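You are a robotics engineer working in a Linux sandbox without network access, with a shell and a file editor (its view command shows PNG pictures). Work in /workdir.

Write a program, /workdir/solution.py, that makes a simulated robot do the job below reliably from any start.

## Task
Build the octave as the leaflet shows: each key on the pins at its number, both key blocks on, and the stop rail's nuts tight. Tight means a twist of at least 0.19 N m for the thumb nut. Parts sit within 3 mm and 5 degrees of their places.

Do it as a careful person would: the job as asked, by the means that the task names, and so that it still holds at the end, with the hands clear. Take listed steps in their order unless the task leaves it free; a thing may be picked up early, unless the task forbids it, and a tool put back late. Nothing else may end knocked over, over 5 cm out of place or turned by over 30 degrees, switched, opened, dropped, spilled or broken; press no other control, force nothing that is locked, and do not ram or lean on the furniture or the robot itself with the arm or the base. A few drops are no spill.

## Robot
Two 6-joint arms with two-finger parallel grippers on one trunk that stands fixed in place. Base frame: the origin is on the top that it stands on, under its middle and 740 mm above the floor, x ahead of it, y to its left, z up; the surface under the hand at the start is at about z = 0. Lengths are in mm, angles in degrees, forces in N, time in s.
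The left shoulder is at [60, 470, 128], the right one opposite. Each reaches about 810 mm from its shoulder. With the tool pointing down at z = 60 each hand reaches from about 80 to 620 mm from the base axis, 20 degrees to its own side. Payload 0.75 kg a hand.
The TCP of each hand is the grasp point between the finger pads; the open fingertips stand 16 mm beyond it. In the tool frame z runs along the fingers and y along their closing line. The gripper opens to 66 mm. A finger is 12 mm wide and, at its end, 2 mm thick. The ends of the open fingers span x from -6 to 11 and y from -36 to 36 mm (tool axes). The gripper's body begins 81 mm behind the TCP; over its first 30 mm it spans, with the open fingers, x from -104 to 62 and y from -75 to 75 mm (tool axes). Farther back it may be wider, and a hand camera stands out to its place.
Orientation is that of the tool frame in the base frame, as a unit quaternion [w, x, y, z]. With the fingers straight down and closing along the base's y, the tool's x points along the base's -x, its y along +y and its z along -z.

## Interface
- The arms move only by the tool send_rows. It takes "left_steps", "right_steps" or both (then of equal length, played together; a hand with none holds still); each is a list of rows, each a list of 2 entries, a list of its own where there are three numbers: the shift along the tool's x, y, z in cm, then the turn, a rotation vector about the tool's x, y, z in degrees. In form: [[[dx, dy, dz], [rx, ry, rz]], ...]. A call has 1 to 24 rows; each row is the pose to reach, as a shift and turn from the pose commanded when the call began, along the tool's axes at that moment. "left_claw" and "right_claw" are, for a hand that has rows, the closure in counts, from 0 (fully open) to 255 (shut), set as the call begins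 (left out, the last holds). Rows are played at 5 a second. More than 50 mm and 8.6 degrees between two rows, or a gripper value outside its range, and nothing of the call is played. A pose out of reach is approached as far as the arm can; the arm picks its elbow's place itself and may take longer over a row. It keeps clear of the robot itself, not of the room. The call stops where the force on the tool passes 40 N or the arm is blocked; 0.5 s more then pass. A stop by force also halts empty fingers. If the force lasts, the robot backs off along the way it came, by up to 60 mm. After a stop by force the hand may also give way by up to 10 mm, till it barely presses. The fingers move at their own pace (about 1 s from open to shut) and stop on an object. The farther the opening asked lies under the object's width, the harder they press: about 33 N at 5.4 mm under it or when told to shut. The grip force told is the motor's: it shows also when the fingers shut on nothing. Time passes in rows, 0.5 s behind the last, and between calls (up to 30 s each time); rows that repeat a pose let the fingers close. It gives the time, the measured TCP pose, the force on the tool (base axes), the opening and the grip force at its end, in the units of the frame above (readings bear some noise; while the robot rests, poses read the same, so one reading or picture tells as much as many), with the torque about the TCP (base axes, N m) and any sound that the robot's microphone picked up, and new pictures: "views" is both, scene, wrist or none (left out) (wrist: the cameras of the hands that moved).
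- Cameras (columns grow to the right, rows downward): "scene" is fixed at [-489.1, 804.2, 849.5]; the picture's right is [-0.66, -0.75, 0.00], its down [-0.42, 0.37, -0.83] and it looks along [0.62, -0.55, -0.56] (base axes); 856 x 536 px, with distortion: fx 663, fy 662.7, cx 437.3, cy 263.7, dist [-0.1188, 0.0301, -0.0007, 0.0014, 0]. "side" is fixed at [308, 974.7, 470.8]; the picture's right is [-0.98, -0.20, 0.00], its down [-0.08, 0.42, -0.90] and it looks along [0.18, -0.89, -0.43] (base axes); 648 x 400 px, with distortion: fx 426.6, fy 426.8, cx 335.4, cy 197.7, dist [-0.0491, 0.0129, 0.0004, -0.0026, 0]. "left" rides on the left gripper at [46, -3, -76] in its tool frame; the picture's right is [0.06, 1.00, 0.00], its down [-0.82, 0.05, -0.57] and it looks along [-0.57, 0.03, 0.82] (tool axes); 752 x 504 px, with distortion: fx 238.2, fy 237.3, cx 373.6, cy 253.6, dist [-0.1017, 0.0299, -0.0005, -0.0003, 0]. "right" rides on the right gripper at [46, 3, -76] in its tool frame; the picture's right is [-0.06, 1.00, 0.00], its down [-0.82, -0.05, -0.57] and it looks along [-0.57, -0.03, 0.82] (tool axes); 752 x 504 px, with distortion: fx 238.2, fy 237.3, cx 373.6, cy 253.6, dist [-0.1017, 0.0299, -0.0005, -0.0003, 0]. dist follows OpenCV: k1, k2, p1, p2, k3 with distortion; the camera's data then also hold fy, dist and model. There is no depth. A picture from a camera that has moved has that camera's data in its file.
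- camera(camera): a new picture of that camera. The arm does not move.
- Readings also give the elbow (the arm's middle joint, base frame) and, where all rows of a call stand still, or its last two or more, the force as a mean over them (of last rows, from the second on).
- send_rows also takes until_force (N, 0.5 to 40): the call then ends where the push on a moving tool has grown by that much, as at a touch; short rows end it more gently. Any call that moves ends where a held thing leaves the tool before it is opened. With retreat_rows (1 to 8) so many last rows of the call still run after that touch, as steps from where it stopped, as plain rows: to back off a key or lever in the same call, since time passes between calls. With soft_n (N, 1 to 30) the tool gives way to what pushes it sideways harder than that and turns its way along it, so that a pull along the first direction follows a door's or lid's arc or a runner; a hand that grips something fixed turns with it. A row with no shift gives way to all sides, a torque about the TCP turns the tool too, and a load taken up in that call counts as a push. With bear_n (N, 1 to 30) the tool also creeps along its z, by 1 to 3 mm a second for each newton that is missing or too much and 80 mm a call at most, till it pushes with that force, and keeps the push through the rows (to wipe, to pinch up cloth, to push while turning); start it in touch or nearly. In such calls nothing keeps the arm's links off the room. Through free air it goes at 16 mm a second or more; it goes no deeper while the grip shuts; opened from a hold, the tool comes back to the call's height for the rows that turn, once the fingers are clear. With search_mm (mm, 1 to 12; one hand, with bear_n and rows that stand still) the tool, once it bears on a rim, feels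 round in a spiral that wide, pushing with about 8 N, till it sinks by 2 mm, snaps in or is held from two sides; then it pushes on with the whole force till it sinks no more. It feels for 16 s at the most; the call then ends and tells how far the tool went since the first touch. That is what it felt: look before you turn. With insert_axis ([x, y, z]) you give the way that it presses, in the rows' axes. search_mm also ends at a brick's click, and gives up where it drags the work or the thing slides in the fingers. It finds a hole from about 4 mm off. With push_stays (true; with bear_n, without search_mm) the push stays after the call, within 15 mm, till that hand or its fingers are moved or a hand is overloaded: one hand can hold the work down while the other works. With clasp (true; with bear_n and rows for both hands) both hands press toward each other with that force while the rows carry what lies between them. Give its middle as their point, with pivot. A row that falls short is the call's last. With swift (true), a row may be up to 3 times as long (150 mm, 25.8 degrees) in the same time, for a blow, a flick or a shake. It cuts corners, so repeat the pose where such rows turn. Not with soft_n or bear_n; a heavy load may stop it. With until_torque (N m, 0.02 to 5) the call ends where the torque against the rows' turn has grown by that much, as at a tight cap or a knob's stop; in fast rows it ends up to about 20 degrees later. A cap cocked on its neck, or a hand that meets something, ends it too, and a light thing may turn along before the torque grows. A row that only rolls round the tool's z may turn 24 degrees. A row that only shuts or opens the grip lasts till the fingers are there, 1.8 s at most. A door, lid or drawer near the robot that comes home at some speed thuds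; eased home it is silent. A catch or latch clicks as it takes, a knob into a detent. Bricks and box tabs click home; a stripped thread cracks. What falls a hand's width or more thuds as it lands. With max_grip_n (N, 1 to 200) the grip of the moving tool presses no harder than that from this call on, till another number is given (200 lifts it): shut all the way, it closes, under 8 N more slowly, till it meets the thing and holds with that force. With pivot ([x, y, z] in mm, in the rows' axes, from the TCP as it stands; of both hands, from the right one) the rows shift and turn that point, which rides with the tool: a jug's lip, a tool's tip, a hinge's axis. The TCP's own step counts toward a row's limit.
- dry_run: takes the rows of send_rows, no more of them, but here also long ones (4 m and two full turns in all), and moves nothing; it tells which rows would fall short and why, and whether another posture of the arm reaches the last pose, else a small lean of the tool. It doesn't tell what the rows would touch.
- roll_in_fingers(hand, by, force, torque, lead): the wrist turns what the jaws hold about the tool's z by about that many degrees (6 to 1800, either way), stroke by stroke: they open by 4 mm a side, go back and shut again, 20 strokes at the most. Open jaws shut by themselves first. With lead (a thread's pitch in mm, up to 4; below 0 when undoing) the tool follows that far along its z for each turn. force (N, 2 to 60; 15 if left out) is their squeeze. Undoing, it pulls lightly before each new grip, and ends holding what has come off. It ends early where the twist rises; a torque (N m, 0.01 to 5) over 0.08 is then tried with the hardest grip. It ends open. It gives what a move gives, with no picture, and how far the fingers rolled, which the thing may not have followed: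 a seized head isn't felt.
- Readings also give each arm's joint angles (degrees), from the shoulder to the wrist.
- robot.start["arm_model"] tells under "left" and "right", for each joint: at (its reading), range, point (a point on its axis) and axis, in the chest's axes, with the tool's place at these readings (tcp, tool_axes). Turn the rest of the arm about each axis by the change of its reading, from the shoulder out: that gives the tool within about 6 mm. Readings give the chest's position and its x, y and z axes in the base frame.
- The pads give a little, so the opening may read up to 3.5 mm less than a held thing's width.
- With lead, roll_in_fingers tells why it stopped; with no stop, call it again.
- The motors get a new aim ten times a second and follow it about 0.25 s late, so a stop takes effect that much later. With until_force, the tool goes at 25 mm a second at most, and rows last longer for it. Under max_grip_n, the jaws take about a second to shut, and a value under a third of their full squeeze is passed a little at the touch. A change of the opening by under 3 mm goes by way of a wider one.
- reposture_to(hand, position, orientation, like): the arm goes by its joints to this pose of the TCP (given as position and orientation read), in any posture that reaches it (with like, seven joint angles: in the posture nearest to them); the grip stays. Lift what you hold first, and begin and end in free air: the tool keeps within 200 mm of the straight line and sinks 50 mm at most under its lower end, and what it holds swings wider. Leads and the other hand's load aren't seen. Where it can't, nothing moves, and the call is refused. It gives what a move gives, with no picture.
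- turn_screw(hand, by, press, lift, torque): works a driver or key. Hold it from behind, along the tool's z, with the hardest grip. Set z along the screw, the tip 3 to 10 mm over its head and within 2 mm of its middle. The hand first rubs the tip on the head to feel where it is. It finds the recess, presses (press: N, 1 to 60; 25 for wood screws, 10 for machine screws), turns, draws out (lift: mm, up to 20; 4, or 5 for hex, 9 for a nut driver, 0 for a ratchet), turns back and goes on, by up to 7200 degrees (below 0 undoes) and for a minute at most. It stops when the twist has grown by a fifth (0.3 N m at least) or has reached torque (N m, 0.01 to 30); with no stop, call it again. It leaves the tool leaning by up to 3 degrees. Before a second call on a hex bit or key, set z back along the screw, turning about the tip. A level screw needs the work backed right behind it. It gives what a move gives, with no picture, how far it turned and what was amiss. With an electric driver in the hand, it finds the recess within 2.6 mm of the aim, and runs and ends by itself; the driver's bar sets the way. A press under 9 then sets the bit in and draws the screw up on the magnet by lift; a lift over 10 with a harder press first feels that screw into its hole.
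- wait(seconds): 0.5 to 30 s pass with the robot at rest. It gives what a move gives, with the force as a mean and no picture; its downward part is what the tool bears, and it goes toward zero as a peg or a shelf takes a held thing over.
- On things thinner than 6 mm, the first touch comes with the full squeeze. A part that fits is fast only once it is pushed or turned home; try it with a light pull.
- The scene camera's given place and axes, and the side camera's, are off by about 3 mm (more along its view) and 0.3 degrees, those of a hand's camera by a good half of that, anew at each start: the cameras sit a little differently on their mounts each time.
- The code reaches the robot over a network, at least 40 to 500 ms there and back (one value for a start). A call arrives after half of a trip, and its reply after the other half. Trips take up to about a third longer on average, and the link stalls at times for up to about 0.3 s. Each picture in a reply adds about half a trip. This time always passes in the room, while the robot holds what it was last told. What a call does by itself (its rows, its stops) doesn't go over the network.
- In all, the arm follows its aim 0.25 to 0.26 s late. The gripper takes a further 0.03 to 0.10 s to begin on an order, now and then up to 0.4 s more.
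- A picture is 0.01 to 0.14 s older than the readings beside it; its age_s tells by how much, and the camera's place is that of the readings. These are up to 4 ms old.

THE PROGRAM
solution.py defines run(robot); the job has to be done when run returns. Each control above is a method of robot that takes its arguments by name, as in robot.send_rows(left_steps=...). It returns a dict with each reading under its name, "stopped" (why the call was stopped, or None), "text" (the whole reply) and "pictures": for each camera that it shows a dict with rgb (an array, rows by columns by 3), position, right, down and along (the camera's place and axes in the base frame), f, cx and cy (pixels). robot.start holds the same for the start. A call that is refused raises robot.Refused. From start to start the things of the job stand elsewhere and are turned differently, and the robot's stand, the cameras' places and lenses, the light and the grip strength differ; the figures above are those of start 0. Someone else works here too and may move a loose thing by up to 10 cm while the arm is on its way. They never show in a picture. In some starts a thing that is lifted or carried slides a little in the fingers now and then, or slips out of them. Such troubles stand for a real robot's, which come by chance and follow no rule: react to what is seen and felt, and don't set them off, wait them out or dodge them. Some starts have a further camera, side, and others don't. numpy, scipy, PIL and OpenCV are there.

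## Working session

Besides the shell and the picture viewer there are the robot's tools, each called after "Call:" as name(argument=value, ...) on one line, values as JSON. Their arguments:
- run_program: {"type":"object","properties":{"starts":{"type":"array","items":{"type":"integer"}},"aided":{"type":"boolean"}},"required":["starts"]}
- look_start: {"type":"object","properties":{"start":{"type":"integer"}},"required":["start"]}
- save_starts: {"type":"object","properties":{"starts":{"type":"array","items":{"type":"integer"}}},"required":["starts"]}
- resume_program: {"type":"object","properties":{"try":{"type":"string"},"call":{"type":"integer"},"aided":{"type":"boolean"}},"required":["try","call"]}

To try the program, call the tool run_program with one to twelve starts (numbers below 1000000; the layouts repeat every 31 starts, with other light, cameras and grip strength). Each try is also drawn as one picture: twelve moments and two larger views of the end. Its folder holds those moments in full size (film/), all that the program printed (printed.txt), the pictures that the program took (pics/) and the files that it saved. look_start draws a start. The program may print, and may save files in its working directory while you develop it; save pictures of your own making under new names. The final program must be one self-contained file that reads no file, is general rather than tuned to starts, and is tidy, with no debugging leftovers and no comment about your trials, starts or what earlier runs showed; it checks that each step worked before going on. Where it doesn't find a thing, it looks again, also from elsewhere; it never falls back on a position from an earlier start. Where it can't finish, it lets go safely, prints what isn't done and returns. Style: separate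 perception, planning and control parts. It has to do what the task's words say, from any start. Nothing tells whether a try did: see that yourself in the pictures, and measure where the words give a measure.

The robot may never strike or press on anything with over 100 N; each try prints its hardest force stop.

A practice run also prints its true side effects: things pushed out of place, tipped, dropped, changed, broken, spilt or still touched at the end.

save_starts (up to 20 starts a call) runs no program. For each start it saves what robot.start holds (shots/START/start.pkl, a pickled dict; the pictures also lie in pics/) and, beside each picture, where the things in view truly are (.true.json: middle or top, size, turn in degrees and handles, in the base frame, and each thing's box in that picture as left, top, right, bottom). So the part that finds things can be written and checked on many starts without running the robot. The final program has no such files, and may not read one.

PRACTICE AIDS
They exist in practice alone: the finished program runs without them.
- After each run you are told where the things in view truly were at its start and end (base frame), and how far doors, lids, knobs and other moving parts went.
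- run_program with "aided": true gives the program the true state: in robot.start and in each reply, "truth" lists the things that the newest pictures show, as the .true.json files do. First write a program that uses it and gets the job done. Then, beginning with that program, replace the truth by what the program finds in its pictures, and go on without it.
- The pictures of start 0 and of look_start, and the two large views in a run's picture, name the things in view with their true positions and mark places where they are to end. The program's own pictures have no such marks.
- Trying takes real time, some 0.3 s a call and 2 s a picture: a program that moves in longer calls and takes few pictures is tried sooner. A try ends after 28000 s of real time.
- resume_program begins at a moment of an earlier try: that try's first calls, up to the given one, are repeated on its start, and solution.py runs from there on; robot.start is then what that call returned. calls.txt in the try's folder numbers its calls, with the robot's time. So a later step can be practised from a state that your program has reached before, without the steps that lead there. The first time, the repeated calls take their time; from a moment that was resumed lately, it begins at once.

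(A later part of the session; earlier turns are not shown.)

```bash
cd /workdir; cat src/10_geometry.py src/20_parts.py
```

```text
from copy import copy
from functools import lru_cache
from itertools import islice, takewhile

import numpy as np
import cv2
from scipy.optimize import least_squares
from scipy.spatial import ConvexHull
from scipy.spatial.transform import Rotation

# ----------------------------------------------------------------------------
# Geometry: poses are 4 x 4 matrices, lengths in mm
# ----------------------------------------------------------------------------

UP = np.array([0.0, 0.0, 1.0])
inv = np.linalg.inv
norm = np.linalg.norm


def pose(rotation, position):
    matrix = np.eye(4)
    matrix[:3, :3] = rotation
    matrix[:3, 3] = position
    return matrix


def shift(x=0.0, y=0.0, z=0.0):
    return pose(np.eye(3), (x, y, z))


def rotation_of(vector):
    return cv2.Rodrigues(np.asarray(vector, float))[0]


def rotation_vector(rotation):
    return Rotation.from_matrix(rotation[:3, :3]).as_rotvec()


def turn(axis, degrees):
    return pose(rotation_of(np.eye(3)["xyz".index(axis)] * np.radians(degrees)), 0)


def flat(x, y, yaw, z=0.0):
    """The pose of a thing that stands level."""
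    return shift(x, y, z) @ turn("z", yaw)


def yaw_of(matrix):
    return float(np.degrees(np.arctan2(matrix[1, 0], matrix[0, 0])))


def levelled(matrix, z=0.0):
    return flat(matrix[0, 3], matrix[1, 3], yaw_of(matrix), z)


def from_twist(twist):
    """A pose from a shift (mm) and a rotation vector (degrees)."""
    return pose(rotation_of(np.radians(twist[3:6])), twist[:3])


def to_twist(matrix):
    return np.r_[matrix[:3, 3], np.degrees(rotation_vector(matrix))]


def apply(matrix, points):
    return np.asarray(points, float) @ matrix[:3, :3].T + matrix[:3, 3]


def unit(vectors):
    vectors = np.asarray(vectors, float)
    return vectors / (norm(vectors, axis=-1, keepdims=True) + 1e-12)


def nearest_rotation(matrix):
    left, _, right = np.linalg.svd(matrix)
    return left @ right


def wrapped(degrees):
    return (degrees + 180.0) % 360.0 - 180.0


def box_corners(low, high):
    return np.array([(x, y, z) for x in (low[0], high[0]) for y in (low[1], high[1])
                     for z in (low[2], high[2])], float)


def prism_corners(x, y, radius, z0, z1, count=8):
    angles = (np.arange(count) + 0.5) * 2 * np.pi / count
    return np.array([(x + radius * np.cos(a), y + radius * np.sin(a), z) for a in angles for z in (z0, z1)])


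class Solid:
    """A convex body, kept as its corners and its bounding planes."""

    def __init__(self, corners, planes=None):
        self.corners = np.asarray(corners, float)
        if planes is None:
            planes = np.unique(ConvexHull(self.corners).equations.round(6), axis=0)
        self.planes = planes
        self.low, self.high = self.corners.min(0), self.corners.max(0)

    def placed(self, matrix):
        return Solid(apply(matrix, self.corners), self.planes @ inv(matrix))

    def depth(self, points):
        """How far points lie inside; negative outside."""
        return -(points @ self.planes[:, :3].T + self.planes[:, 3]).max(-1)

    def gap_to(self, other):
        """How far the other body at least stays outside one of this body's planes."""
        return (other.corners @ self.planes[:, :3].T + self.planes[:, 3]).min(0).max()

    def hides(self, points, eye, grow):
        """Whether the body, grown by so many mm, lies between the points and the eye."""
        rate = (eye - points) @ self.planes[:, :3].T
        room = grow - points @ self.planes[:, :3].T - self.planes[:, 3]
        along = room / np.where(np.abs(rate) < 1e-9, 1e-9, rate)
        enter = np.where(rate < -1e-9, along, 0.0).max(1)
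        leave = np.where(rate >= -1e-9, along, 1.0).min(1)
        return leave > np.maximum(enter, 0.004)


def placed(solids, matrix):
    return [solid.placed(matrix) for solid in solids]


def gap(bodies, obstacles, enough):
    """The least distance between two sets of solids, up to enough; negative where they overlap."""
    least = enough
    lows, highs = np.array([o.low for o in obstacles]), np.array([o.high for o in obstacles])
    for body in bodies:
        rough = np.maximum(lows - body.high, body.low - highs).max(1)
        for i in np.flatnonzero(rough < least):
            least = min(least, max(rough[i], body.gap_to(obstacles[i]), obstacles[i].gap_to(body)))
    return least


# ----------------------------------------------------------------------------
# The parts. Frame axes: x from the key fronts to the back, y to the left, z up,
# origin under the frame's middle. Each part's axes are parallel to these when it is in place.
# ----------------------------------------------------------------------------

NATURALS = (1, 3, 5, 6, 8, 10, 12)
SHARPS = (2, 4, 7, 9, 11)
KEYS = tuple(range(1, 13))
HEAD_PITCH = 23.6
KEY_BED = 31.0
BALANCE_PIN_TOP = 68.5
FRONT_PIN_TOP = 39.5
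STICK_TOP = 24.2
BUTTON_TOP = 30.8
BOARD_TOP = 18.0
STUD_X, STUD_Y, STUD_TOP, COLLAR_TOP = -17.5, 104.5, 81.5, 58.0
BLOCK_X, BLOCK_HEIGHT, DOWEL_TOP = -103.5, 48.0, 32.0
RAIL_HEIGHT = 12.0
NUT_HEIGHT = 12.0

LIGHTER = np.array([0.65, 0.65, 0.4])
DARKER = -LIGHTER
BLUER = np.array([0.0, 0.3, 1.0])
ANY_TONE = np.zeros(3)


def stick_pitch(number):
    return HEAD_PITCH * (3 / 5 if number <= 5 else 4 / 7)


def stick_y(number):
    if number <= 5:
        return 3.5 * HEAD_PITCH - (number - 0.5) * stick_pitch(number)
    return 0.5 * HEAD_PITCH - (number - 5.5) * stick_pitch(number)


def balance_pin_x(number):
    return 1.1 if number in NATURALS else 17.1


def front_pin(number):
    if number in NATURALS:
        return -154.0, (3 - NATURALS.index(number)) * HEAD_PITCH
    return -108.0, stick_y(number)


class Shape:
    """Sample points on the edges of a part, and the solids that make up its body.

    Each sample has the edge's direction, the normals of its own face and of the side beyond it,
    and the colour step expected from the side to the face. Samples with a radius stand for the
    outline of a rod; those marked as outline count only where the side is turned away.
    """

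    FIELDS = ("point", "along", "face", "side", "tone", "radius", "outline", "weight")

    def __init__(self):
        self.point, self.along, self.face, self.side, self.tone = (np.zeros((0, 3)) for _ in range(5))
        self.radius, self.outline, self.weight = (np.zeros(0) for _ in range(3))
        self.solids = []

    def add(self, points, along, face, side, tone, radius=0.0, outline=False, weight=1.0):
        for name, value in zip(self.FIELDS, (points, unit(along), face, side, tone, radius, outline, weight)):
            old = getattr(self, name)
            setattr(self, name, np.concatenate([old, np.broadcast_to(value, (len(points),) + old.shape[1:])]))

    def edge(self, start, end, face, side, tone, step=4.0, **more):
        start, end = np.array(start, float), np.array(end, float)
        count = max(2, round(norm(end - start) / step))
        places = (np.arange(count)[:, None] + 1.0) / (count + 1)
        self.add(start + places * (end - start), end - start, face, side, tone, **more)

    def rim(self, x0, x1, y0, y1, z, tone, sides="fblr", step=4.0, **more):
        """The front, back, left or right edges of a level rectangle."""
        edges = {"f": ((x0, y0, z), (x0, y1, z), (-1, 0, 0)), "b": ((x1, y0, z), (x1, y1, z), (1, 0, 0)),
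                 "l": ((x0, y1, z), (x1, y1, z), (0, 1, 0)), "r": ((x0, y0, z), (x1, y0, z), (0, -1, 0))}
        for name in sides:
            start, end, side = edges[name]
            self.edge(start, end, UP, side, tone, step, **more)

    def skyline(self, start, end, face, side, step=3.0):
        """An edge that counts where just one of its two faces is in view."""
        for near, far in ((face, side), (side, face)):
            self.edge(start, end, near, far, ANY_TONE, step, outline=True)

    def ring(self, x, y, z, radius, tone, count, foot=False, **more):
        """The edge of a disc's top or, with foot, of its bottom."""
        angle = np.arange(count) * 2 * np.pi / count
        out = np.c_[np.cos(angle), np.sin(angle), np.zeros(count)]
        face, side = (out, -UP) if foot else (UP, out)
        self.add((x, y, z) + radius * out, np.cross(UP, out), face, side, tone, **more)

    def disc(self, x, y, z0, z1, radius, tone, count):
        self.ring(x, y, z1, radius, tone, count, outline=True)
        self.ring(x, y, z0, radius, tone, count, foot=True)

    def rod(self, x, y, z0, z1, radius, step=4.0):
        for sign in (1, -1):
            self.edge((x, y, z0), (x, y, z1), 0.0, 0.0, ANY_TONE, step, radius=sign * radius)

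    def box(self, low, high):
        self.solids.append(Solid(box_corners(low, high)))

    def include(self, other, matrix, weight=1.0):
        rotation = matrix[:3, :3].T
        self.add(apply(matrix, other.point), other.along @ rotation, other.face @ rotation,
                 other.side @ rotation, other.tone, other.radius, other.outline, weight * other.weight)
        self.solids += other.body(matrix)

    def body(self, matrix):
        return placed(self.solids, matrix)


def frame_shape():
    shape = Shape()
    for x0, x1, z in ((-174, -86, BOARD_TOP), (-8, 28, 29), (116, 174, 26.9)):
        shape.box((x0, -126, 0), (x1, 126, z))
        shape.rim(x0, x1, -126, 126, z, LIGHTER, "lr", 5)
        shape.rim(x0, x1, -82, 82, z, LIGHTER, "fb", 6)
    for y0, y1 in ((-126, -82.1), (82.1, 126)):
        shape.box((-174, y0, 0), (174, y1, BOARD_TOP))
        for x0, x1 in ((-86, -8), (28, 116)):
            shape.rim(x0, x1, y0, y1, BOARD_TOP, LIGHTER, "lr", 5)
        for x, z, side in ((-174, BOARD_TOP, "f"), (-8, 29, "f"), (116, 26.9, "f"), (174, 26.9, "b")):
            shape.rim(x, x, y0, y1, z, LIGHTER, side, 4)
        shape.rim(28, 28, y0, y1, 29, LIGHTER, "b", 4, weight=0.3)
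    shape.box((122.2, -86, 0), (152, 86, 30.8))
    shape.rim(122.2, 152, -86, 86, 30.8, DARKER, step=6, outline=True)
    for number in KEYS:
        x, y = balance_pin_x(number), stick_y(number)
        shape.disc(x, y, 29, KEY_BED, 5.0, DARKER, 8)
        shape.rod(x, y, 38, 60, 1.8, 8)
        radius, count = (9.35, 12) if number in NATURALS else (6.05, 8)
        shape.disc(*front_pin(number), BOARD_TOP, 20.9, radius, DARKER, count)
    for sign in (1, -1):
        shape.rod(STUD_X, sign * STUD_Y, 64, 80, 2.5, 3)
        shape.box((STUD_X - 5, sign * STUD_Y - 5, COLLAR_TOP - 5), (STUD_X + 5, sign * STUD_Y + 5, COLLAR_TOP))
    return shape


def key_shape(number):
    """A key, with its origin under the stick's middle line."""
    shape = Shape()
    half = (stick_pitch(number) - 1.0) / 2
    natural = number in NATURALS
    shape.box((-176 if natural else -124.8, -half, 0), (154.2, half, STICK_TOP))
    shape.box((-8.9, -half, 0), (31, half, BUTTON_TOP))
    shape.box((131, -3.5, 24), (138, 3.5, 35.4))
    shape.rim(32, 154.2, -half, half, STICK_TOP, LIGHTER, "lr")
    shape.rim(32, 154.2, -half, half, STICK_TOP, LIGHTER, "b", 2)
    shape.rim(-27, -9, -half, half, STICK_TOP, LIGHTER, "lr", 3)
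    shape.rim(-8.9, 31, -half, half, BUTTON_TOP, LIGHTER, "lr", 3)
    shape.rim(-8.9, 31, -half, half, BUTTON_TOP, LIGHTER, "fb", 2, weight=0.5)
    x = balance_pin_x(number)
    shape.rim(x - 4.75, x + 4.75, -2.2, 2.2, BUTTON_TOP, DARKER, "fb", 1, weight=1.5)
    shape.rim(x - 4.5, x + 4.5, -3.5, 3.5, BUTTON_TOP, DARKER, "lr", 2, weight=1.5)
    shape.ring(134.3, 0, 35.6, 5.1, -BLUER, 10, outline=True, weight=0.5)
    if natural:
        middle, tail = front_pin(number)[1] - stick_y(number), half + 0.12
        left, right = middle + 11.4, middle - 11.4
        shape.box((-176, right, 0), (-127, left, 26.6))
        shape.box((-127, -tail, 0), (-29, tail, 26.6))
        shape.rim(-174, -127, right, left, 26.6, LIGHTER, "lr")
        shape.rim(-176, -127, right + 1, left - 1, 26.6, LIGHTER, "f", 2)
        shape.rim(-127, -29, -tail, tail, 26.6, LIGHTER, "lr")
        shape.rim(-127, -29, -tail, tail, 26.6, BLUER, "b", 2)
        for y0, y1 in ((right, -tail), (tail, left)):
            if y1 - y0 > 3:
                shape.rim(-176, -127, y0, y1, 26.6, LIGHTER, "b", 2)
    else:
        foot = box_corners((-124.8, -5.9, 24), (-27.5, 5.9, STICK_TOP))
        top = box_corners((-118.7, -4, 36.8), (-27.5, 4, 37))
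        shape.solids.append(Solid(np.r_[foot, top]))
        shape.rim(-118.7, -27.5, -4.2, 4.2, 36.8, DARKER, outline=True, weight=0.3)
        shape.edge((-27.5, -half, STICK_TOP), (-27.5, half, STICK_TOP), (1, 0, 0), -UP, DARKER, 2)
        for sign in (1, -1):
            shape.edge((-124.8, sign * half, 12.1), (-27.5, sign * half, 12.1), (0, sign, 0), -UP, DARKER, 6, weight=0.5)
    return shape


def block_shape():
    """A key block; its rounded end is the front."""
    shape = Shape()
    half = 19.5
    profile = [(-72.5, 0), (-72.5, 34.5), (-65, 43), (-55, 46.6), (-42, 48), (72.5, 48), (72.5, 0)]
    shape.solids.append(Solid([(x, y, z) for x, z in profile for y in (-half, half)]))
    faces = [unit((z0 - z1, 0, x1 - x0)) for (x0, z0), (x1, z1) in zip(profile, profile[1:])]
    for (x0, z0), (x1, z1), face in zip(profile, profile[1:], faces):
        for sign in (1, -1):
            ends = (x0, sign * half, z0), (x1, sign * half, z1)
            if face[2] > 0.5:
                shape.edge(*ends, face, (0, sign, 0), ANY_TONE, 4.0 if face[2] == 1 else 2.0)
            else:
                shape.skyline(*ends, face, (0, sign, 0))
    for (x, z), before, after in zip(profile[1:], faces, faces[1:]):
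        shape.skyline((x, -half, z), (x, half, z), before, after, 2.0)
    for sign in (1, -1):
        shape.edge((-72.5, sign * half, 0), (72.5, sign * half, 0), (0, sign, 0), -UP, DARKER, 5, weight=0.5)
        shape.edge((sign * 72.5, -half, 0), (sign * 72.5, half, 0), (sign, 0, 0), -UP, DARKER, 3, weight=0.5)
    return shape


def rail_shape():
    shape = Shape()
    shape.box((-120, -7, 0), (120, 7, RAIL_HEIGHT))
    shape.rim(-120, 120, -6.9, 6.9, RAIL_HEIGHT, ANY_TONE, "lr")
    shape.rim(-120, 120, -6.9, 6.9, RAIL_HEIGHT, ANY_TONE, "fb", 1.5)
    for sign in (1, -1):
        shape.ring(sign * STUD_Y, 0, RAIL_HEIGHT, 3.05, DARKER, 12, weight=1.5)
    return shape


def nut_shape():
    shape = Shape()
    shape.solids.append(Solid(prism_corners(0, 0, 13, 0, NUT_HEIGHT, 12)))
    shape.ring(0, 0, NUT_HEIGHT, 12.8, ANY_TONE, 40)
    shape.ring(0, 0, NUT_HEIGHT, 3.05, DARKER, 20, weight=1.5)
    return shape


def pin_solids():
    """The pins, dowels and studs that stand on the frame."""
    pins = [(balance_pin_x(n), stick_y(n), 1.8, BALANCE_PIN_TOP) for n in KEYS]
    pins += [(*front_pin(n), 1.6, FRONT_PIN_TOP) for n in KEYS]
    for y in (STUD_Y, -STUD_Y):
        pins += [(STUD_X, y, 2.5, STUD_TOP), (BLOCK_X - 42.5, y, 4, DOWEL_TOP), (BLOCK_X + 42.5, y, 4, DOWEL_TOP)]
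    return [Solid(box_corners((x - r, y - r, BOARD_TOP), (x + r, y + r, top))) for x, y, r, top in pins]


@lru_cache(maxsize=None)
def finger_shape(opening):
    """Both fingers in the tool's axes."""
    shape = Shape()
    tip = [(7.3, 0, 16), (-2.1, 0, 16), (7.3, 3, 16), (-2.1, 3, 16)]
    blade = tip + [(-24, 6.2, -45), (-21, 6.2, -62), (19, 4, -39), (19, 25, -39), (-12, 25, -60)]
    knuckle = [(x, y, z) for x, z in ((20, -39), (27, -46), (30, -55), (22, -63), (-19, -62)) for y in (4.5, 25)]
    carriage = [(x, y, z) for x, y, z in ((22, 5, -60), (22, 24, -60), (-19, 6, -60), (-19, 24, -60),
                                          (27, 5, -80), (27, 30, -80), (-19, 6.5, -80), (-19, 30, -80))]
    for sign in (1, -1):
        def place(points):
            return (np.array(points, float) + (0, opening / 2, 0)) * (1, sign, 1)
        shape.solids += [Solid(place(points)) for points in (blade, knuckle, carriage)]
        toward_camera = unit((1, 0, -1))
        shape.edge(*place([(6.5, 0.08, 16), (-1.5, 0.04, 16)]), toward_camera, (0, -sign, 0), DARKER, 1.2)
        shape.edge(*place([(-2.15, 0.04, 16), (-24.05, 6.21, -45)]), toward_camera, (0, -sign, 0), DARKER, 2.5)
        shape.edge(*place([(7.25, 4.21, 16), (14.6, 17.19, -18)]), toward_camera, (0, sign, 0), DARKER, 2)
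    return shape


def key_seat(number):
    return shift(0, stick_y(number), KEY_BED)


FRAME, PINS = frame_shape(), pin_solids()
KEY_SHAPES = {number: key_shape(number) for number in KEYS}
BLOCK, RAIL, NUT = block_shape(), rail_shape(), nut_shape()
HAND_BODY = [Solid(box_corners(low, high)) for low, high in (
    ((-104, -75, -111), (62, 75, -81)), ((25, -25, -110), (80, 25, -63)),
    ((-122, -35, -170), (-30, 35, -105)), ((-45, -45, -240), (45, 45, -111)))]
TURNED = turn("z", 180)


def hand_pose(x, y, z, yaw=0.0, lean=0.0):
    """Fingers down; at yaw 0 the camera is on the side of -x and looks toward +x.
    A positive lean swings the fingers toward the camera's side."""
    return flat(x, y, yaw, z) @ turn("y", 180 + lean)


def grip_pose(x, z, yaw, lean, tilt=0.0, centred=False):
    """The tool's pose on a part with the fingertips at x and z; centred puts the tool's axis there."""
    return shift(x, 0, z) @ turn("x", tilt) @ hand_pose(0, 0, 0, yaw, lean) @ shift(0 if centred else -2.5, 0, -16)


class Part:
    """A loose part.

    place is its pose on the frame, and turns are the yaws that leave it looking the same.
    entry is the height over its place at which it meets its pins, and play the misalignment
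    allowed there (x and y in mm, yaw in degrees). grips are tool poses on the part, each with
    a cost; fetch_grips serve only to bring it nearer.
    """

    def __init__(self, name, shape, side, width, place, entry, play, grips, fetch_grips=(), turns=(0,)):
        self.name, self.shape, self.side, self.width = name, shape, side, width
        self.turns = [turn("z", yaw) for yaw in turns]
        self.seats = [place @ turned for turned in self.turns]
        self.entry, self.play = entry, np.array(play)
        self.grips = sorted(grips, key=lambda pair: pair[0])
        self.fetch_grips = sorted([*grips, *fetch_grips], key=lambda pair: pair[0])
        self.number = None
        self.pose = None
        self.last_seen = None
        self.seat = None

    def seen_at(self, placement):
        self.pose = self.last_seen = placement


def key_part(number):
    spots = [(x, BUTTON_TOP) for x in (-3, 3, 9, 15, 21, 27)] + [(44, STICK_TOP)]
    spots += [(-45, 26.6), (-70, 26.6)] if number in NATURALS else []
    attitudes = [(abs(lean - 8) / 12, 180, lean) for lean in (-20, -10, 0, 8, 15, 21, 26, 30, 34)]
    attitudes += [(1 + abs(lean - 5) / 8, 0, lean) for lean in (-32, -26, -20, -13, -5, 5, 15)]
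    grips = [(cost + abs(x - 12) / 25, grip_pose(x, top - 8 + abs(lean) / 25, yaw, lean))
             for x, top in spots for cost, yaw, lean in attitudes]
    part = Part(f"key {number}", KEY_SHAPES[number], "left" if number <= 6 else "right", 13,
                key_seat(number), BALANCE_PIN_TOP - KEY_BED, (0.8, 0.65, 0.18), grips)
    part.number = number
    return part


def block_part(side, sign):
    """The grips for seating keep the block's square end in the camera's view."""
    def grips(spots):
        return [(abs(x) / 15 + abs(lean) / 12, grip_pose(x, BLOCK_HEIGHT - 11, yaw, lean))
                for x, yaw in spots for lean in (0, -10, 10, -20, 20, -30, 30)]
    return Part(f"{side} key block", BLOCK, side, 40, shift(BLOCK_X, sign * STUD_Y, BOARD_TOP),
                DOWEL_TOP - BOARD_TOP, (0.9, 0.7, 0.4),
                grips([(-24, 0), (-12, 0), (0, 0), (12, 0), (24, 0), (18, 180), (28, 180)]),
                grips([(-28, 180), (-14, 180), (0, 180)]))


def rail_part():
    """The grips for seating keep both of the rail's holes in the camera's view."""
    grips = [(abs(x + 55) / 20 + abs(lean - 5) / 12, grip_pose(x, 2.5 + abs(lean) / 15, 0, lean))
             for x in (-55, -68) for lean in (-30, -20, -10, 0, 10, 20, 30)]
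    anywhere = [(1 + abs(x) / 40 + abs(lean) / 12 + abs(tilt) / 3, grip_pose(x, 3 + abs(lean) / 15 + abs(tilt) / 6, 0, lean, tilt))
                for x in (0, -50, 50) for lean in (-25, 0, 25) for tilt in (-20, -15, -9, 0, 9, 15, 20)]
    return Part("stop rail", RAIL, "left", 14, flat(STUD_X, 0, 90, COLLAR_TOP), STUD_TOP - COLLAR_TOP,
                (0.5, 0.5, 0.15), grips, anywhere, (0, 180))


def nut_part(side, sign):
    def grips(leans):
        return [(abs(lean) / 10, grip_pose(0, 2.5 + abs(lean) / 12, 0, lean, centred=True)) for lean in leans]
    return Part(f"{side} thumb nut", NUT, "right", 26, shift(STUD_X, sign * STUD_Y, COLLAR_TOP + RAIL_HEIGHT),
                STUD_TOP - COLLAR_TOP - RAIL_HEIGHT, (0.6, 0.6, 180), grips([0]), grips([10, 20, 30, -10, -20]),
                range(0, 360, 30))


def parts_in_order():
    sides = (("left", 1), ("right", -1))
    return [*map(key_part, KEYS), *(block_part(*side) for side in sides), rail_part(),
            *(nut_part(*side) for side in sides[::-1])]
```

```bash
cd /workdir; cat src/30_vision.py src/40_calibrate.py
```

```text
# ----------------------------------------------------------------------------
# Perception: fitting shapes to pictures
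# ----------------------------------------------------------------------------


class Picture:
    """A picture with its lens, the camera's pose in the base frame and what blocks its view."""

    def __init__(self, data, camera, blockers=()):
        self.rgb = np.asarray(data["rgb"], np.float32)
        self.focal = np.array([data["f"], data.get("fy", data["f"])], float)
        self.centre = np.array([data["cx"], data["cy"]], float)
        self.distortion = np.array(data.get("dist", np.zeros(5)), float)
        self.camera = camera
        self.blockers = list(blockers)
        self._responses = {}

    def behind(self, solids):
        """The same picture with these solids blocking the view too."""
        other = copy(self)
        other.blockers, other._responses = self.blockers + list(solids), {}
        return other

    @property
    def eye(self):
        return self.camera[:3, 3]

    def _through_lens(self, x, y):
        k1, k2, p1, p2, k3 = self.distortion
        square = x * x + y * y
        gain = 1 + square * (k1 + square * (k2 + square * k3))
        return np.stack([x * gain + 2 * p1 * x * y + p2 * (square + 2 * x * x),
                         y * gain + p1 * (square + 2 * y * y) + 2 * p2 * x * y], -1)

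    def pixels(self, points):
        """Where points of the base frame appear; those behind the lens land far outside."""
        seen = (points - self.eye) @ self.camera[:3, :3]
        depth = np.maximum(seen[..., 2], 1.0)
        x, y = np.clip(seen[..., 0] / depth, -3, 3), np.clip(seen[..., 1] / depth, -3, 3)
        return self._through_lens(x, np.where(seen[..., 2] < 5, 3.0, y)) * self.focal + self.centre

    def on_plane(self, pixels, height):
        """The points at this height that the pixels show; NaN above the horizon."""
        target = (np.asarray(pixels, float) - self.centre) / self.focal
        ideal = target.copy()
        for _ in range(25):
            ideal += 0.8 * (target - self._through_lens(ideal[..., 0], ideal[..., 1]))
        rays = np.concatenate([ideal, np.ones_like(ideal[..., :1])], -1) @ self.camera[:3, :3].T
        fall = np.where(rays[..., 2:] < -0.05, rays[..., 2:], np.nan)
        return self.eye + rays * (height - self.eye[2]) / fall

    def inside(self, pixels, margin=4):
        height, width = self.rgb.shape[:2]
        return ((pixels > margin) & (pixels < (width - 1 - margin, height - 1 - margin))).all(-1)

    def shows(self, points, blockers=()):
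        seen = self.inside(self.pixels(points))
        for solid in [*self.blockers, *blockers]:
            seen[seen] = ~solid.hides(points[seen], self.eye, 1.0)
        return seen

    def sample(self, pixels):
        pixels = pixels.astype(np.float32)
        return cv2.remap(self.rgb, pixels[..., 0], pixels[..., 1], cv2.INTER_CUBIC,
                         borderMode=cv2.BORDER_REPLICATE)

    def colours(self, points):
        return self.sample(self.pixels(np.asarray(points, float))[None])[0]

    def edge_responses(self, tolerance):
        """For 12 directions, how clearly the picture darkens that way near each pixel (0 to 1)."""
        if tolerance not in self._responses:
            light = cv2.GaussianBlur(np.log(self.rgb @ np.float32([0.6, 0.4, 0]) + 20), (0, 0), 0.7)
            right, down = (cv2.Sobel(light, cv2.CV_32F, *order) / -8 for order in ((1, 0), (0, 1)))
            slope = np.hypot(right, down) + 1e-6
            strength = np.clip(slope / 0.08, 0, 1)
            near = cv2.getStructuringElement(cv2.MORPH_ELLIPSE, (2 * tolerance + 1,) * 2)
            layers = []
            for angle in np.arange(12) * np.pi / 6:
                agreement = np.clip(((right * np.cos(angle) + down * np.sin(angle)) / slope - 0.8) / 0.15, 0, 1)
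                layer = (strength * agreement).astype(np.float32)
                layers.append(0.75 * cv2.dilate(layer, near) + 0.25 * cv2.dilate(layer, np.ones((3, 3))))
            self._responses[tolerance] = np.array(layers)
        return self._responses[tolerance]


class Matches:
    """The edges that a picture shows near the visible samples of a placed shape."""

    def __init__(self, shape, placement, picture, reach, blockers=(), own_body=True):
        self.picture = picture
        eye = apply(inv(placement), picture.eye)
        sight = unit(eye - shape.point)
        across = unit(np.cross(shape.along, sight))
        points = shape.point + shape.radius[:, None] * across
        facing, side_facing = (shape.face * sight).sum(1), (shape.side * sight).sum(1)
        usable = (shape.radius != 0) | ((facing > 0.1) & ((shape.outline == 0) | (side_facing < 0)))
        usable[usable] = picture.shows(apply(placement, points[usable]), blockers)
        for solid in shape.solids if own_body else ():
            usable[usable] = ~solid.hides(points[usable], eye, -0.3)
        self.index = np.flatnonzero(usable)
        self.points = points[usable]
        self.weight = shape.weight[usable]
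        start = picture.pixels(apply(placement, self.points))
        tangent = unit(picture.pixels(apply(placement, self.points + 0.2 * shape.along[usable])) - start)
        outward = (shape.side + np.sign(shape.radius)[:, None] * across)[usable]
        beyond = picture.pixels(apply(placement, self.points + 0.2 * outward)) - start
        self.normal = tangent[:, ::-1] * (1, -1)
        self.normal *= np.where((self.normal * beyond).sum(1) < 0, -1, 1)[:, None]
        self.found, self.contrast = start, np.zeros(len(start))
        if len(start):
            self._find_edges(start, tangent, shape.tone[usable], reach)

    def _find_edges(self, start, tangent, tone, reach):
        step = 0.25 if reach < 5 else 0.5
        offsets = np.arange(-reach - 1.5, reach + 1.51, step)
        line = start[:, None] + offsets[None, :, None] * self.normal[:, None]
        profile = sum(self.picture.sample(line + k * tangent[:, None]) for k in (-1, 0, 1)) / 3
        span = round(2 / step)
        drop = (profile[:, :-span] - profile[:, span:]) / 2
        offsets = offsets[span // 2:-span // 2]
        strength = np.where(tone.any(1)[:, None], (drop * tone[:, None]).sum(2), norm(drop, axis=2))
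        inner = strength[:, 1:-1]
        peaks = inner * (inner >= strength[:, :-2]) * (inner > strength[:, 2:])
        merit = np.sqrt(np.maximum(peaks, 0)) * np.exp(-0.5 * (offsets[1:-1] / reach) ** 2)
        rows, best = np.arange(len(start)), merit.argmax(1) + 1
        before, peak, after = (strength[rows, best + k] for k in (-1, 0, 1))
        fraction = np.clip(0.5 * (before - after) / np.minimum(before - 2 * peak + after, -1e-6), -1, 1)
        self.found = start + (offsets[best] + step * fraction)[:, None] * self.normal
        self.contrast = np.where(merit.max(1) > 0, peak, 0.0)

    def trust(self):
        return self.weight * np.clip((self.contrast - 3.0) / 12.0, 0, 1)

    def errors(self, placement):
        """The distances in pixels from the placed samples to their edges."""
        return ((self.picture.pixels(apply(placement, self.points)) - self.found) * self.normal).sum(1)

    def hits(self, placement, limit=1.0):
        return (np.abs(self.errors(placement)) < limit) & (self.contrast > 4.0)


class Fit:
    """A fitted pose, how many samples were in view and which share of them lies on edges."""

    def __init__(self, placement, matches, information):
        self.pose = placement
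        self.matches = matches
        self.information = information
        self.seen = sum(len(m.index) for m in matches)
        on_edges = sum((m.weight * m.hits(placement)).sum() for m in matches)
        self.share = on_edges / (sum(m.weight.sum() for m in matches) + 1e-9)

    def good(self, seen=40, share=0.6):
        return self.seen >= seen and self.share >= share


STANDING = (10, 10, 0.4, 0.15, 0.15, 5)
LYING = (10, 10, 2, 0.3, 0.3, 5)
FREE = (30, 30, 30, 10, 10, 10)


def fit_shape(shape, pictures, guess, spread, reaches=(6, 4, 2.5, 1.5), blockers=(), expected=None,
              pivot=(0, 0, 0), own_body=True):
    """Move the shape from the guess till its edges lie on those of the pictures.

    spread tells how far, in mm and degrees along its own axes at the pivot, the shape may lie
    from the expected pose, which is the guess unless given.
    """
    to_pivot = shift(*pivot)
    expected = (guess if expected is None else expected) @ to_pivot
    twist = to_twist(inv(expected) @ guess @ to_pivot)
    stiffness = 1 / np.array(spread, float) ** 2

    def posed(twist):
        return expected @ from_twist(twist) @ inv(to_pivot)

    for reach in reaches:
        matches = [Matches(shape, posed(twist), picture, reach, blockers, own_body) for picture in pictures]
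        trust = np.concatenate([m.trust() for m in matches])
        for scale in (reach / 2, reach / 3, reach / 4):
            errors = [np.concatenate([m.errors(posed(twist + step)) for m in matches])
                      for step in np.r_[np.zeros((1, 6)), 0.01 * np.eye(6)]]
            slopes = (np.array(errors[1:]) - errors[0]).T / 0.01
            weights = trust / (1 + (errors[0] / scale) ** 2) ** 2 / 0.6 ** 2
            information = slopes.T @ (slopes * weights[:, None])
            twist = twist - np.linalg.solve(information + np.diag(stiffness),
                                            slopes.T @ (weights * errors[0]) + stiffness * twist)
    return Fit(posed(twist), matches, information)


def best_fit(shape, pictures, guesses, spread, **options):
    return max((fit_shape(shape, pictures, guess, spread, **options) for guess in guesses),
               key=lambda fit: round(fit.share * 50) * min(fit.seen, 25))


def rate_places(shape, picture, places, tolerance, samples=90):
    """For rows of x, y and yaw on the table: how well the shape's top edges match (0 to 1),
    and which share of them is in the picture."""
    chosen = np.flatnonzero((shape.face[:, 2] > 0.9) & (np.abs(shape.tone @ LIGHTER) > 0.9))
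    chosen = chosen[np.linspace(0, len(chosen) - 1, min(samples, len(chosen))).astype(int)]
    local = shape.point[chosen]
    turned = (shape.side[chosen] * np.sign(shape.tone[chosen] @ LIGHTER)[:, None])[:, :2] @ (1, 1j)
    responses, clear = picture.edge_responses(tolerance), clear_view(picture)
    rating, coverage = [], []
    for chunk in np.array_split(places, len(places) // 2000 + 1):
        heading = np.exp(1j * np.radians(chunk[:, 2:]))
        spots = chunk[:, :2] @ np.array([[1], [1j]]) + heading * (local[:, :2] @ (1, 1j))
        start, ahead = (picture.pixels(np.stack([p.real, p.imag, np.broadcast_to(local[:, 2], p.shape)], -1))
                        for p in (spots, spots + 1j * heading * turned))
        direction = np.angle((ahead - start) @ (1, 1j)) + np.pi / 2
        layer = np.round(direction / (np.pi / 6)).astype(int) % 12
        column, row = np.moveaxis(np.clip(np.round(start), 0, np.array(clear.shape[::-1]) - 1).astype(int), -1, 0)
        weight = shape.weight[chosen] * picture.inside(start) * clear[row, column]
        rating.append((responses[layer, row, column] * weight).sum(1) / (weight.sum(1) + 1e-9))
        coverage.append(weight.sum(1) / shape.weight[chosen].sum())
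    return np.concatenate(rating), np.concatenate(coverage)


def clear_view(picture):
    """A mask of the pixels that the picture's own blockers leave free."""
    if "clear" not in picture._responses:
        height, width = picture.rgb.shape[:2]
        grid = np.stack(np.meshgrid(np.arange(0, width, 4), np.arange(0, height, 4)), -1).reshape(-1, 2)
        points = np.nan_to_num(picture.on_plane(grid, 0.0), nan=1e6)
        free = (points[:, 0] < 1e5)
        for solid in picture.blockers:
            free &= ~solid.hides(points, picture.eye, 2.5)
        small = free.reshape(-1, len(range(0, width, 4))).astype(np.uint8)
        picture._responses["clear"] = cv2.resize(small, (width, height), interpolation=cv2.INTER_NEAREST) > 0
    return picture._responses["clear"]


def grid_around(x, y, yaws, radius, step):
    offsets = np.arange(-radius, radius + 0.1, step)
    return np.stack(np.meshgrid(x + offsets, y + offsets, yaws), -1).reshape(-1, 3)


def best_places(shape, pictures, places, tolerance, count, apart=12.0):
    """The best rated of the places, no two of them alike."""
    rated = np.array([rate_places(shape, picture, places, tolerance) for picture in pictures])
    coverage = rated[:, 1].sum(0)
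    merit = ((rated[:, 0] * rated[:, 1]).sum(0) + 0.3 * 0.25) / (coverage + 0.25)
    chosen = []
    while len(chosen) < count and merit.max() > 0:
        place = places[merit.argmax()]
        chosen.append(flat(*place))
        distance = norm(places[:, :2] - place[:2], axis=1) + 2 * np.abs(wrapped(places[:, 2] - place[2]))
        merit[distance < apart] = 0
    return chosen


# ----------------------------------------------------------------------------
# Perception: the frame, and the arms' errors as seen against it
# ----------------------------------------------------------------------------


def search_frame(shape, picture, near, radius, yaws, spread):
    """The best fit of the frame within the radius round a place."""
    places = best_places(shape, [picture], grid_around(near[0], near[1], yaws, radius, 6.0), 4, 6)
    fits = [fit_shape(shape, [picture], place, spread, (10, 7, 5, 3, 2, 1.5)) for place in places]
    return max(fits, key=lambda fit: fit.share * min(fit.seen, 150))


def fit_fingers(picture):
    """The camera's pose on the tool as the fingers show it, as a fit of the tool's pose."""
    bare = Picture(picture.source[0], picture.camera)
    return fit_shape(finger_shape(picture.source[2]), [bare], picture.tool, (3, 3, 3, 0.5, 0.5, 0.5),
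                     (9, 6, 4, 2, 1.5), pivot=(46, 0, -76), own_body=False)


class Sighting:
    """The frame as one picture of one hand showed it."""

    def __init__(self, arm, picture, fit):
        self.arm = arm
        self.joints = picture.source[1]
        self.frame_in_camera = inv(picture.camera) @ fit.pose
        fingers = fit_fingers(picture)
        self.mount = inv(fingers.pose) @ picture.camera if fingers.good(40, 0.6) else None


def calibrate(arms, sightings, frame):
    """Set the arms' joint offsets and camera mounts so that all sightings agree on one level frame.
    Returns its pose and each sighting's misfit in mm."""
    def unpack(values):
        own = {arm: values[3 + 12 * i:15 + 12 * i] for i, arm in enumerate(arms)}
        return flat(*values[:3]), {arm: (v[:6], arm.given_mount @ from_twist(v[6:])) for arm, v in own.items()}

    def misfits(values):
        frame, settings = unpack(values)
        rows = []
        for sighting in sightings:
            offsets, mount = settings[sighting.arm]
            camera = sighting.arm.kinematics.forward(sighting.joints + offsets) @ mount
            rows.append(to_twist(inv(camera) @ frame @ inv(sighting.frame_in_camera)))
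        return np.array(rows) / (0.4, 0.4, 0.4, 0.1, 0.1, 0.1)

    def residuals(values):
        settings = unpack(values)[1]
        rows = [misfits(values).ravel(), values[3:] / np.tile([1.5, 1, 1, 4, 2, 4, 2, 2, 2, 0.3, 0.3, 0.3], len(arms))]
        for sighting in sightings:
            if sighting.mount is not None:
                tip = (inv(sighting.mount) - inv(settings[sighting.arm][1])) @ (2.5, 0, 16, 1)
                rows.append(tip[:3] / (0.3, 0.6, 1.0))
        return np.concatenate(rows)

    first = np.r_[frame[:2, 3], yaw_of(frame), np.zeros(12 * len(arms))]
    rough = least_squares(residuals, first).x
    values = least_squares(residuals, rough, loss="cauchy", f_scale=2.0).x
    frame, settings = unpack(values)
    for arm, (offsets, mount) in settings.items():
        arm.offsets, arm.mount = offsets, mount
    return frame, 0.4 * np.sqrt((misfits(values) ** 2).mean(1))
```

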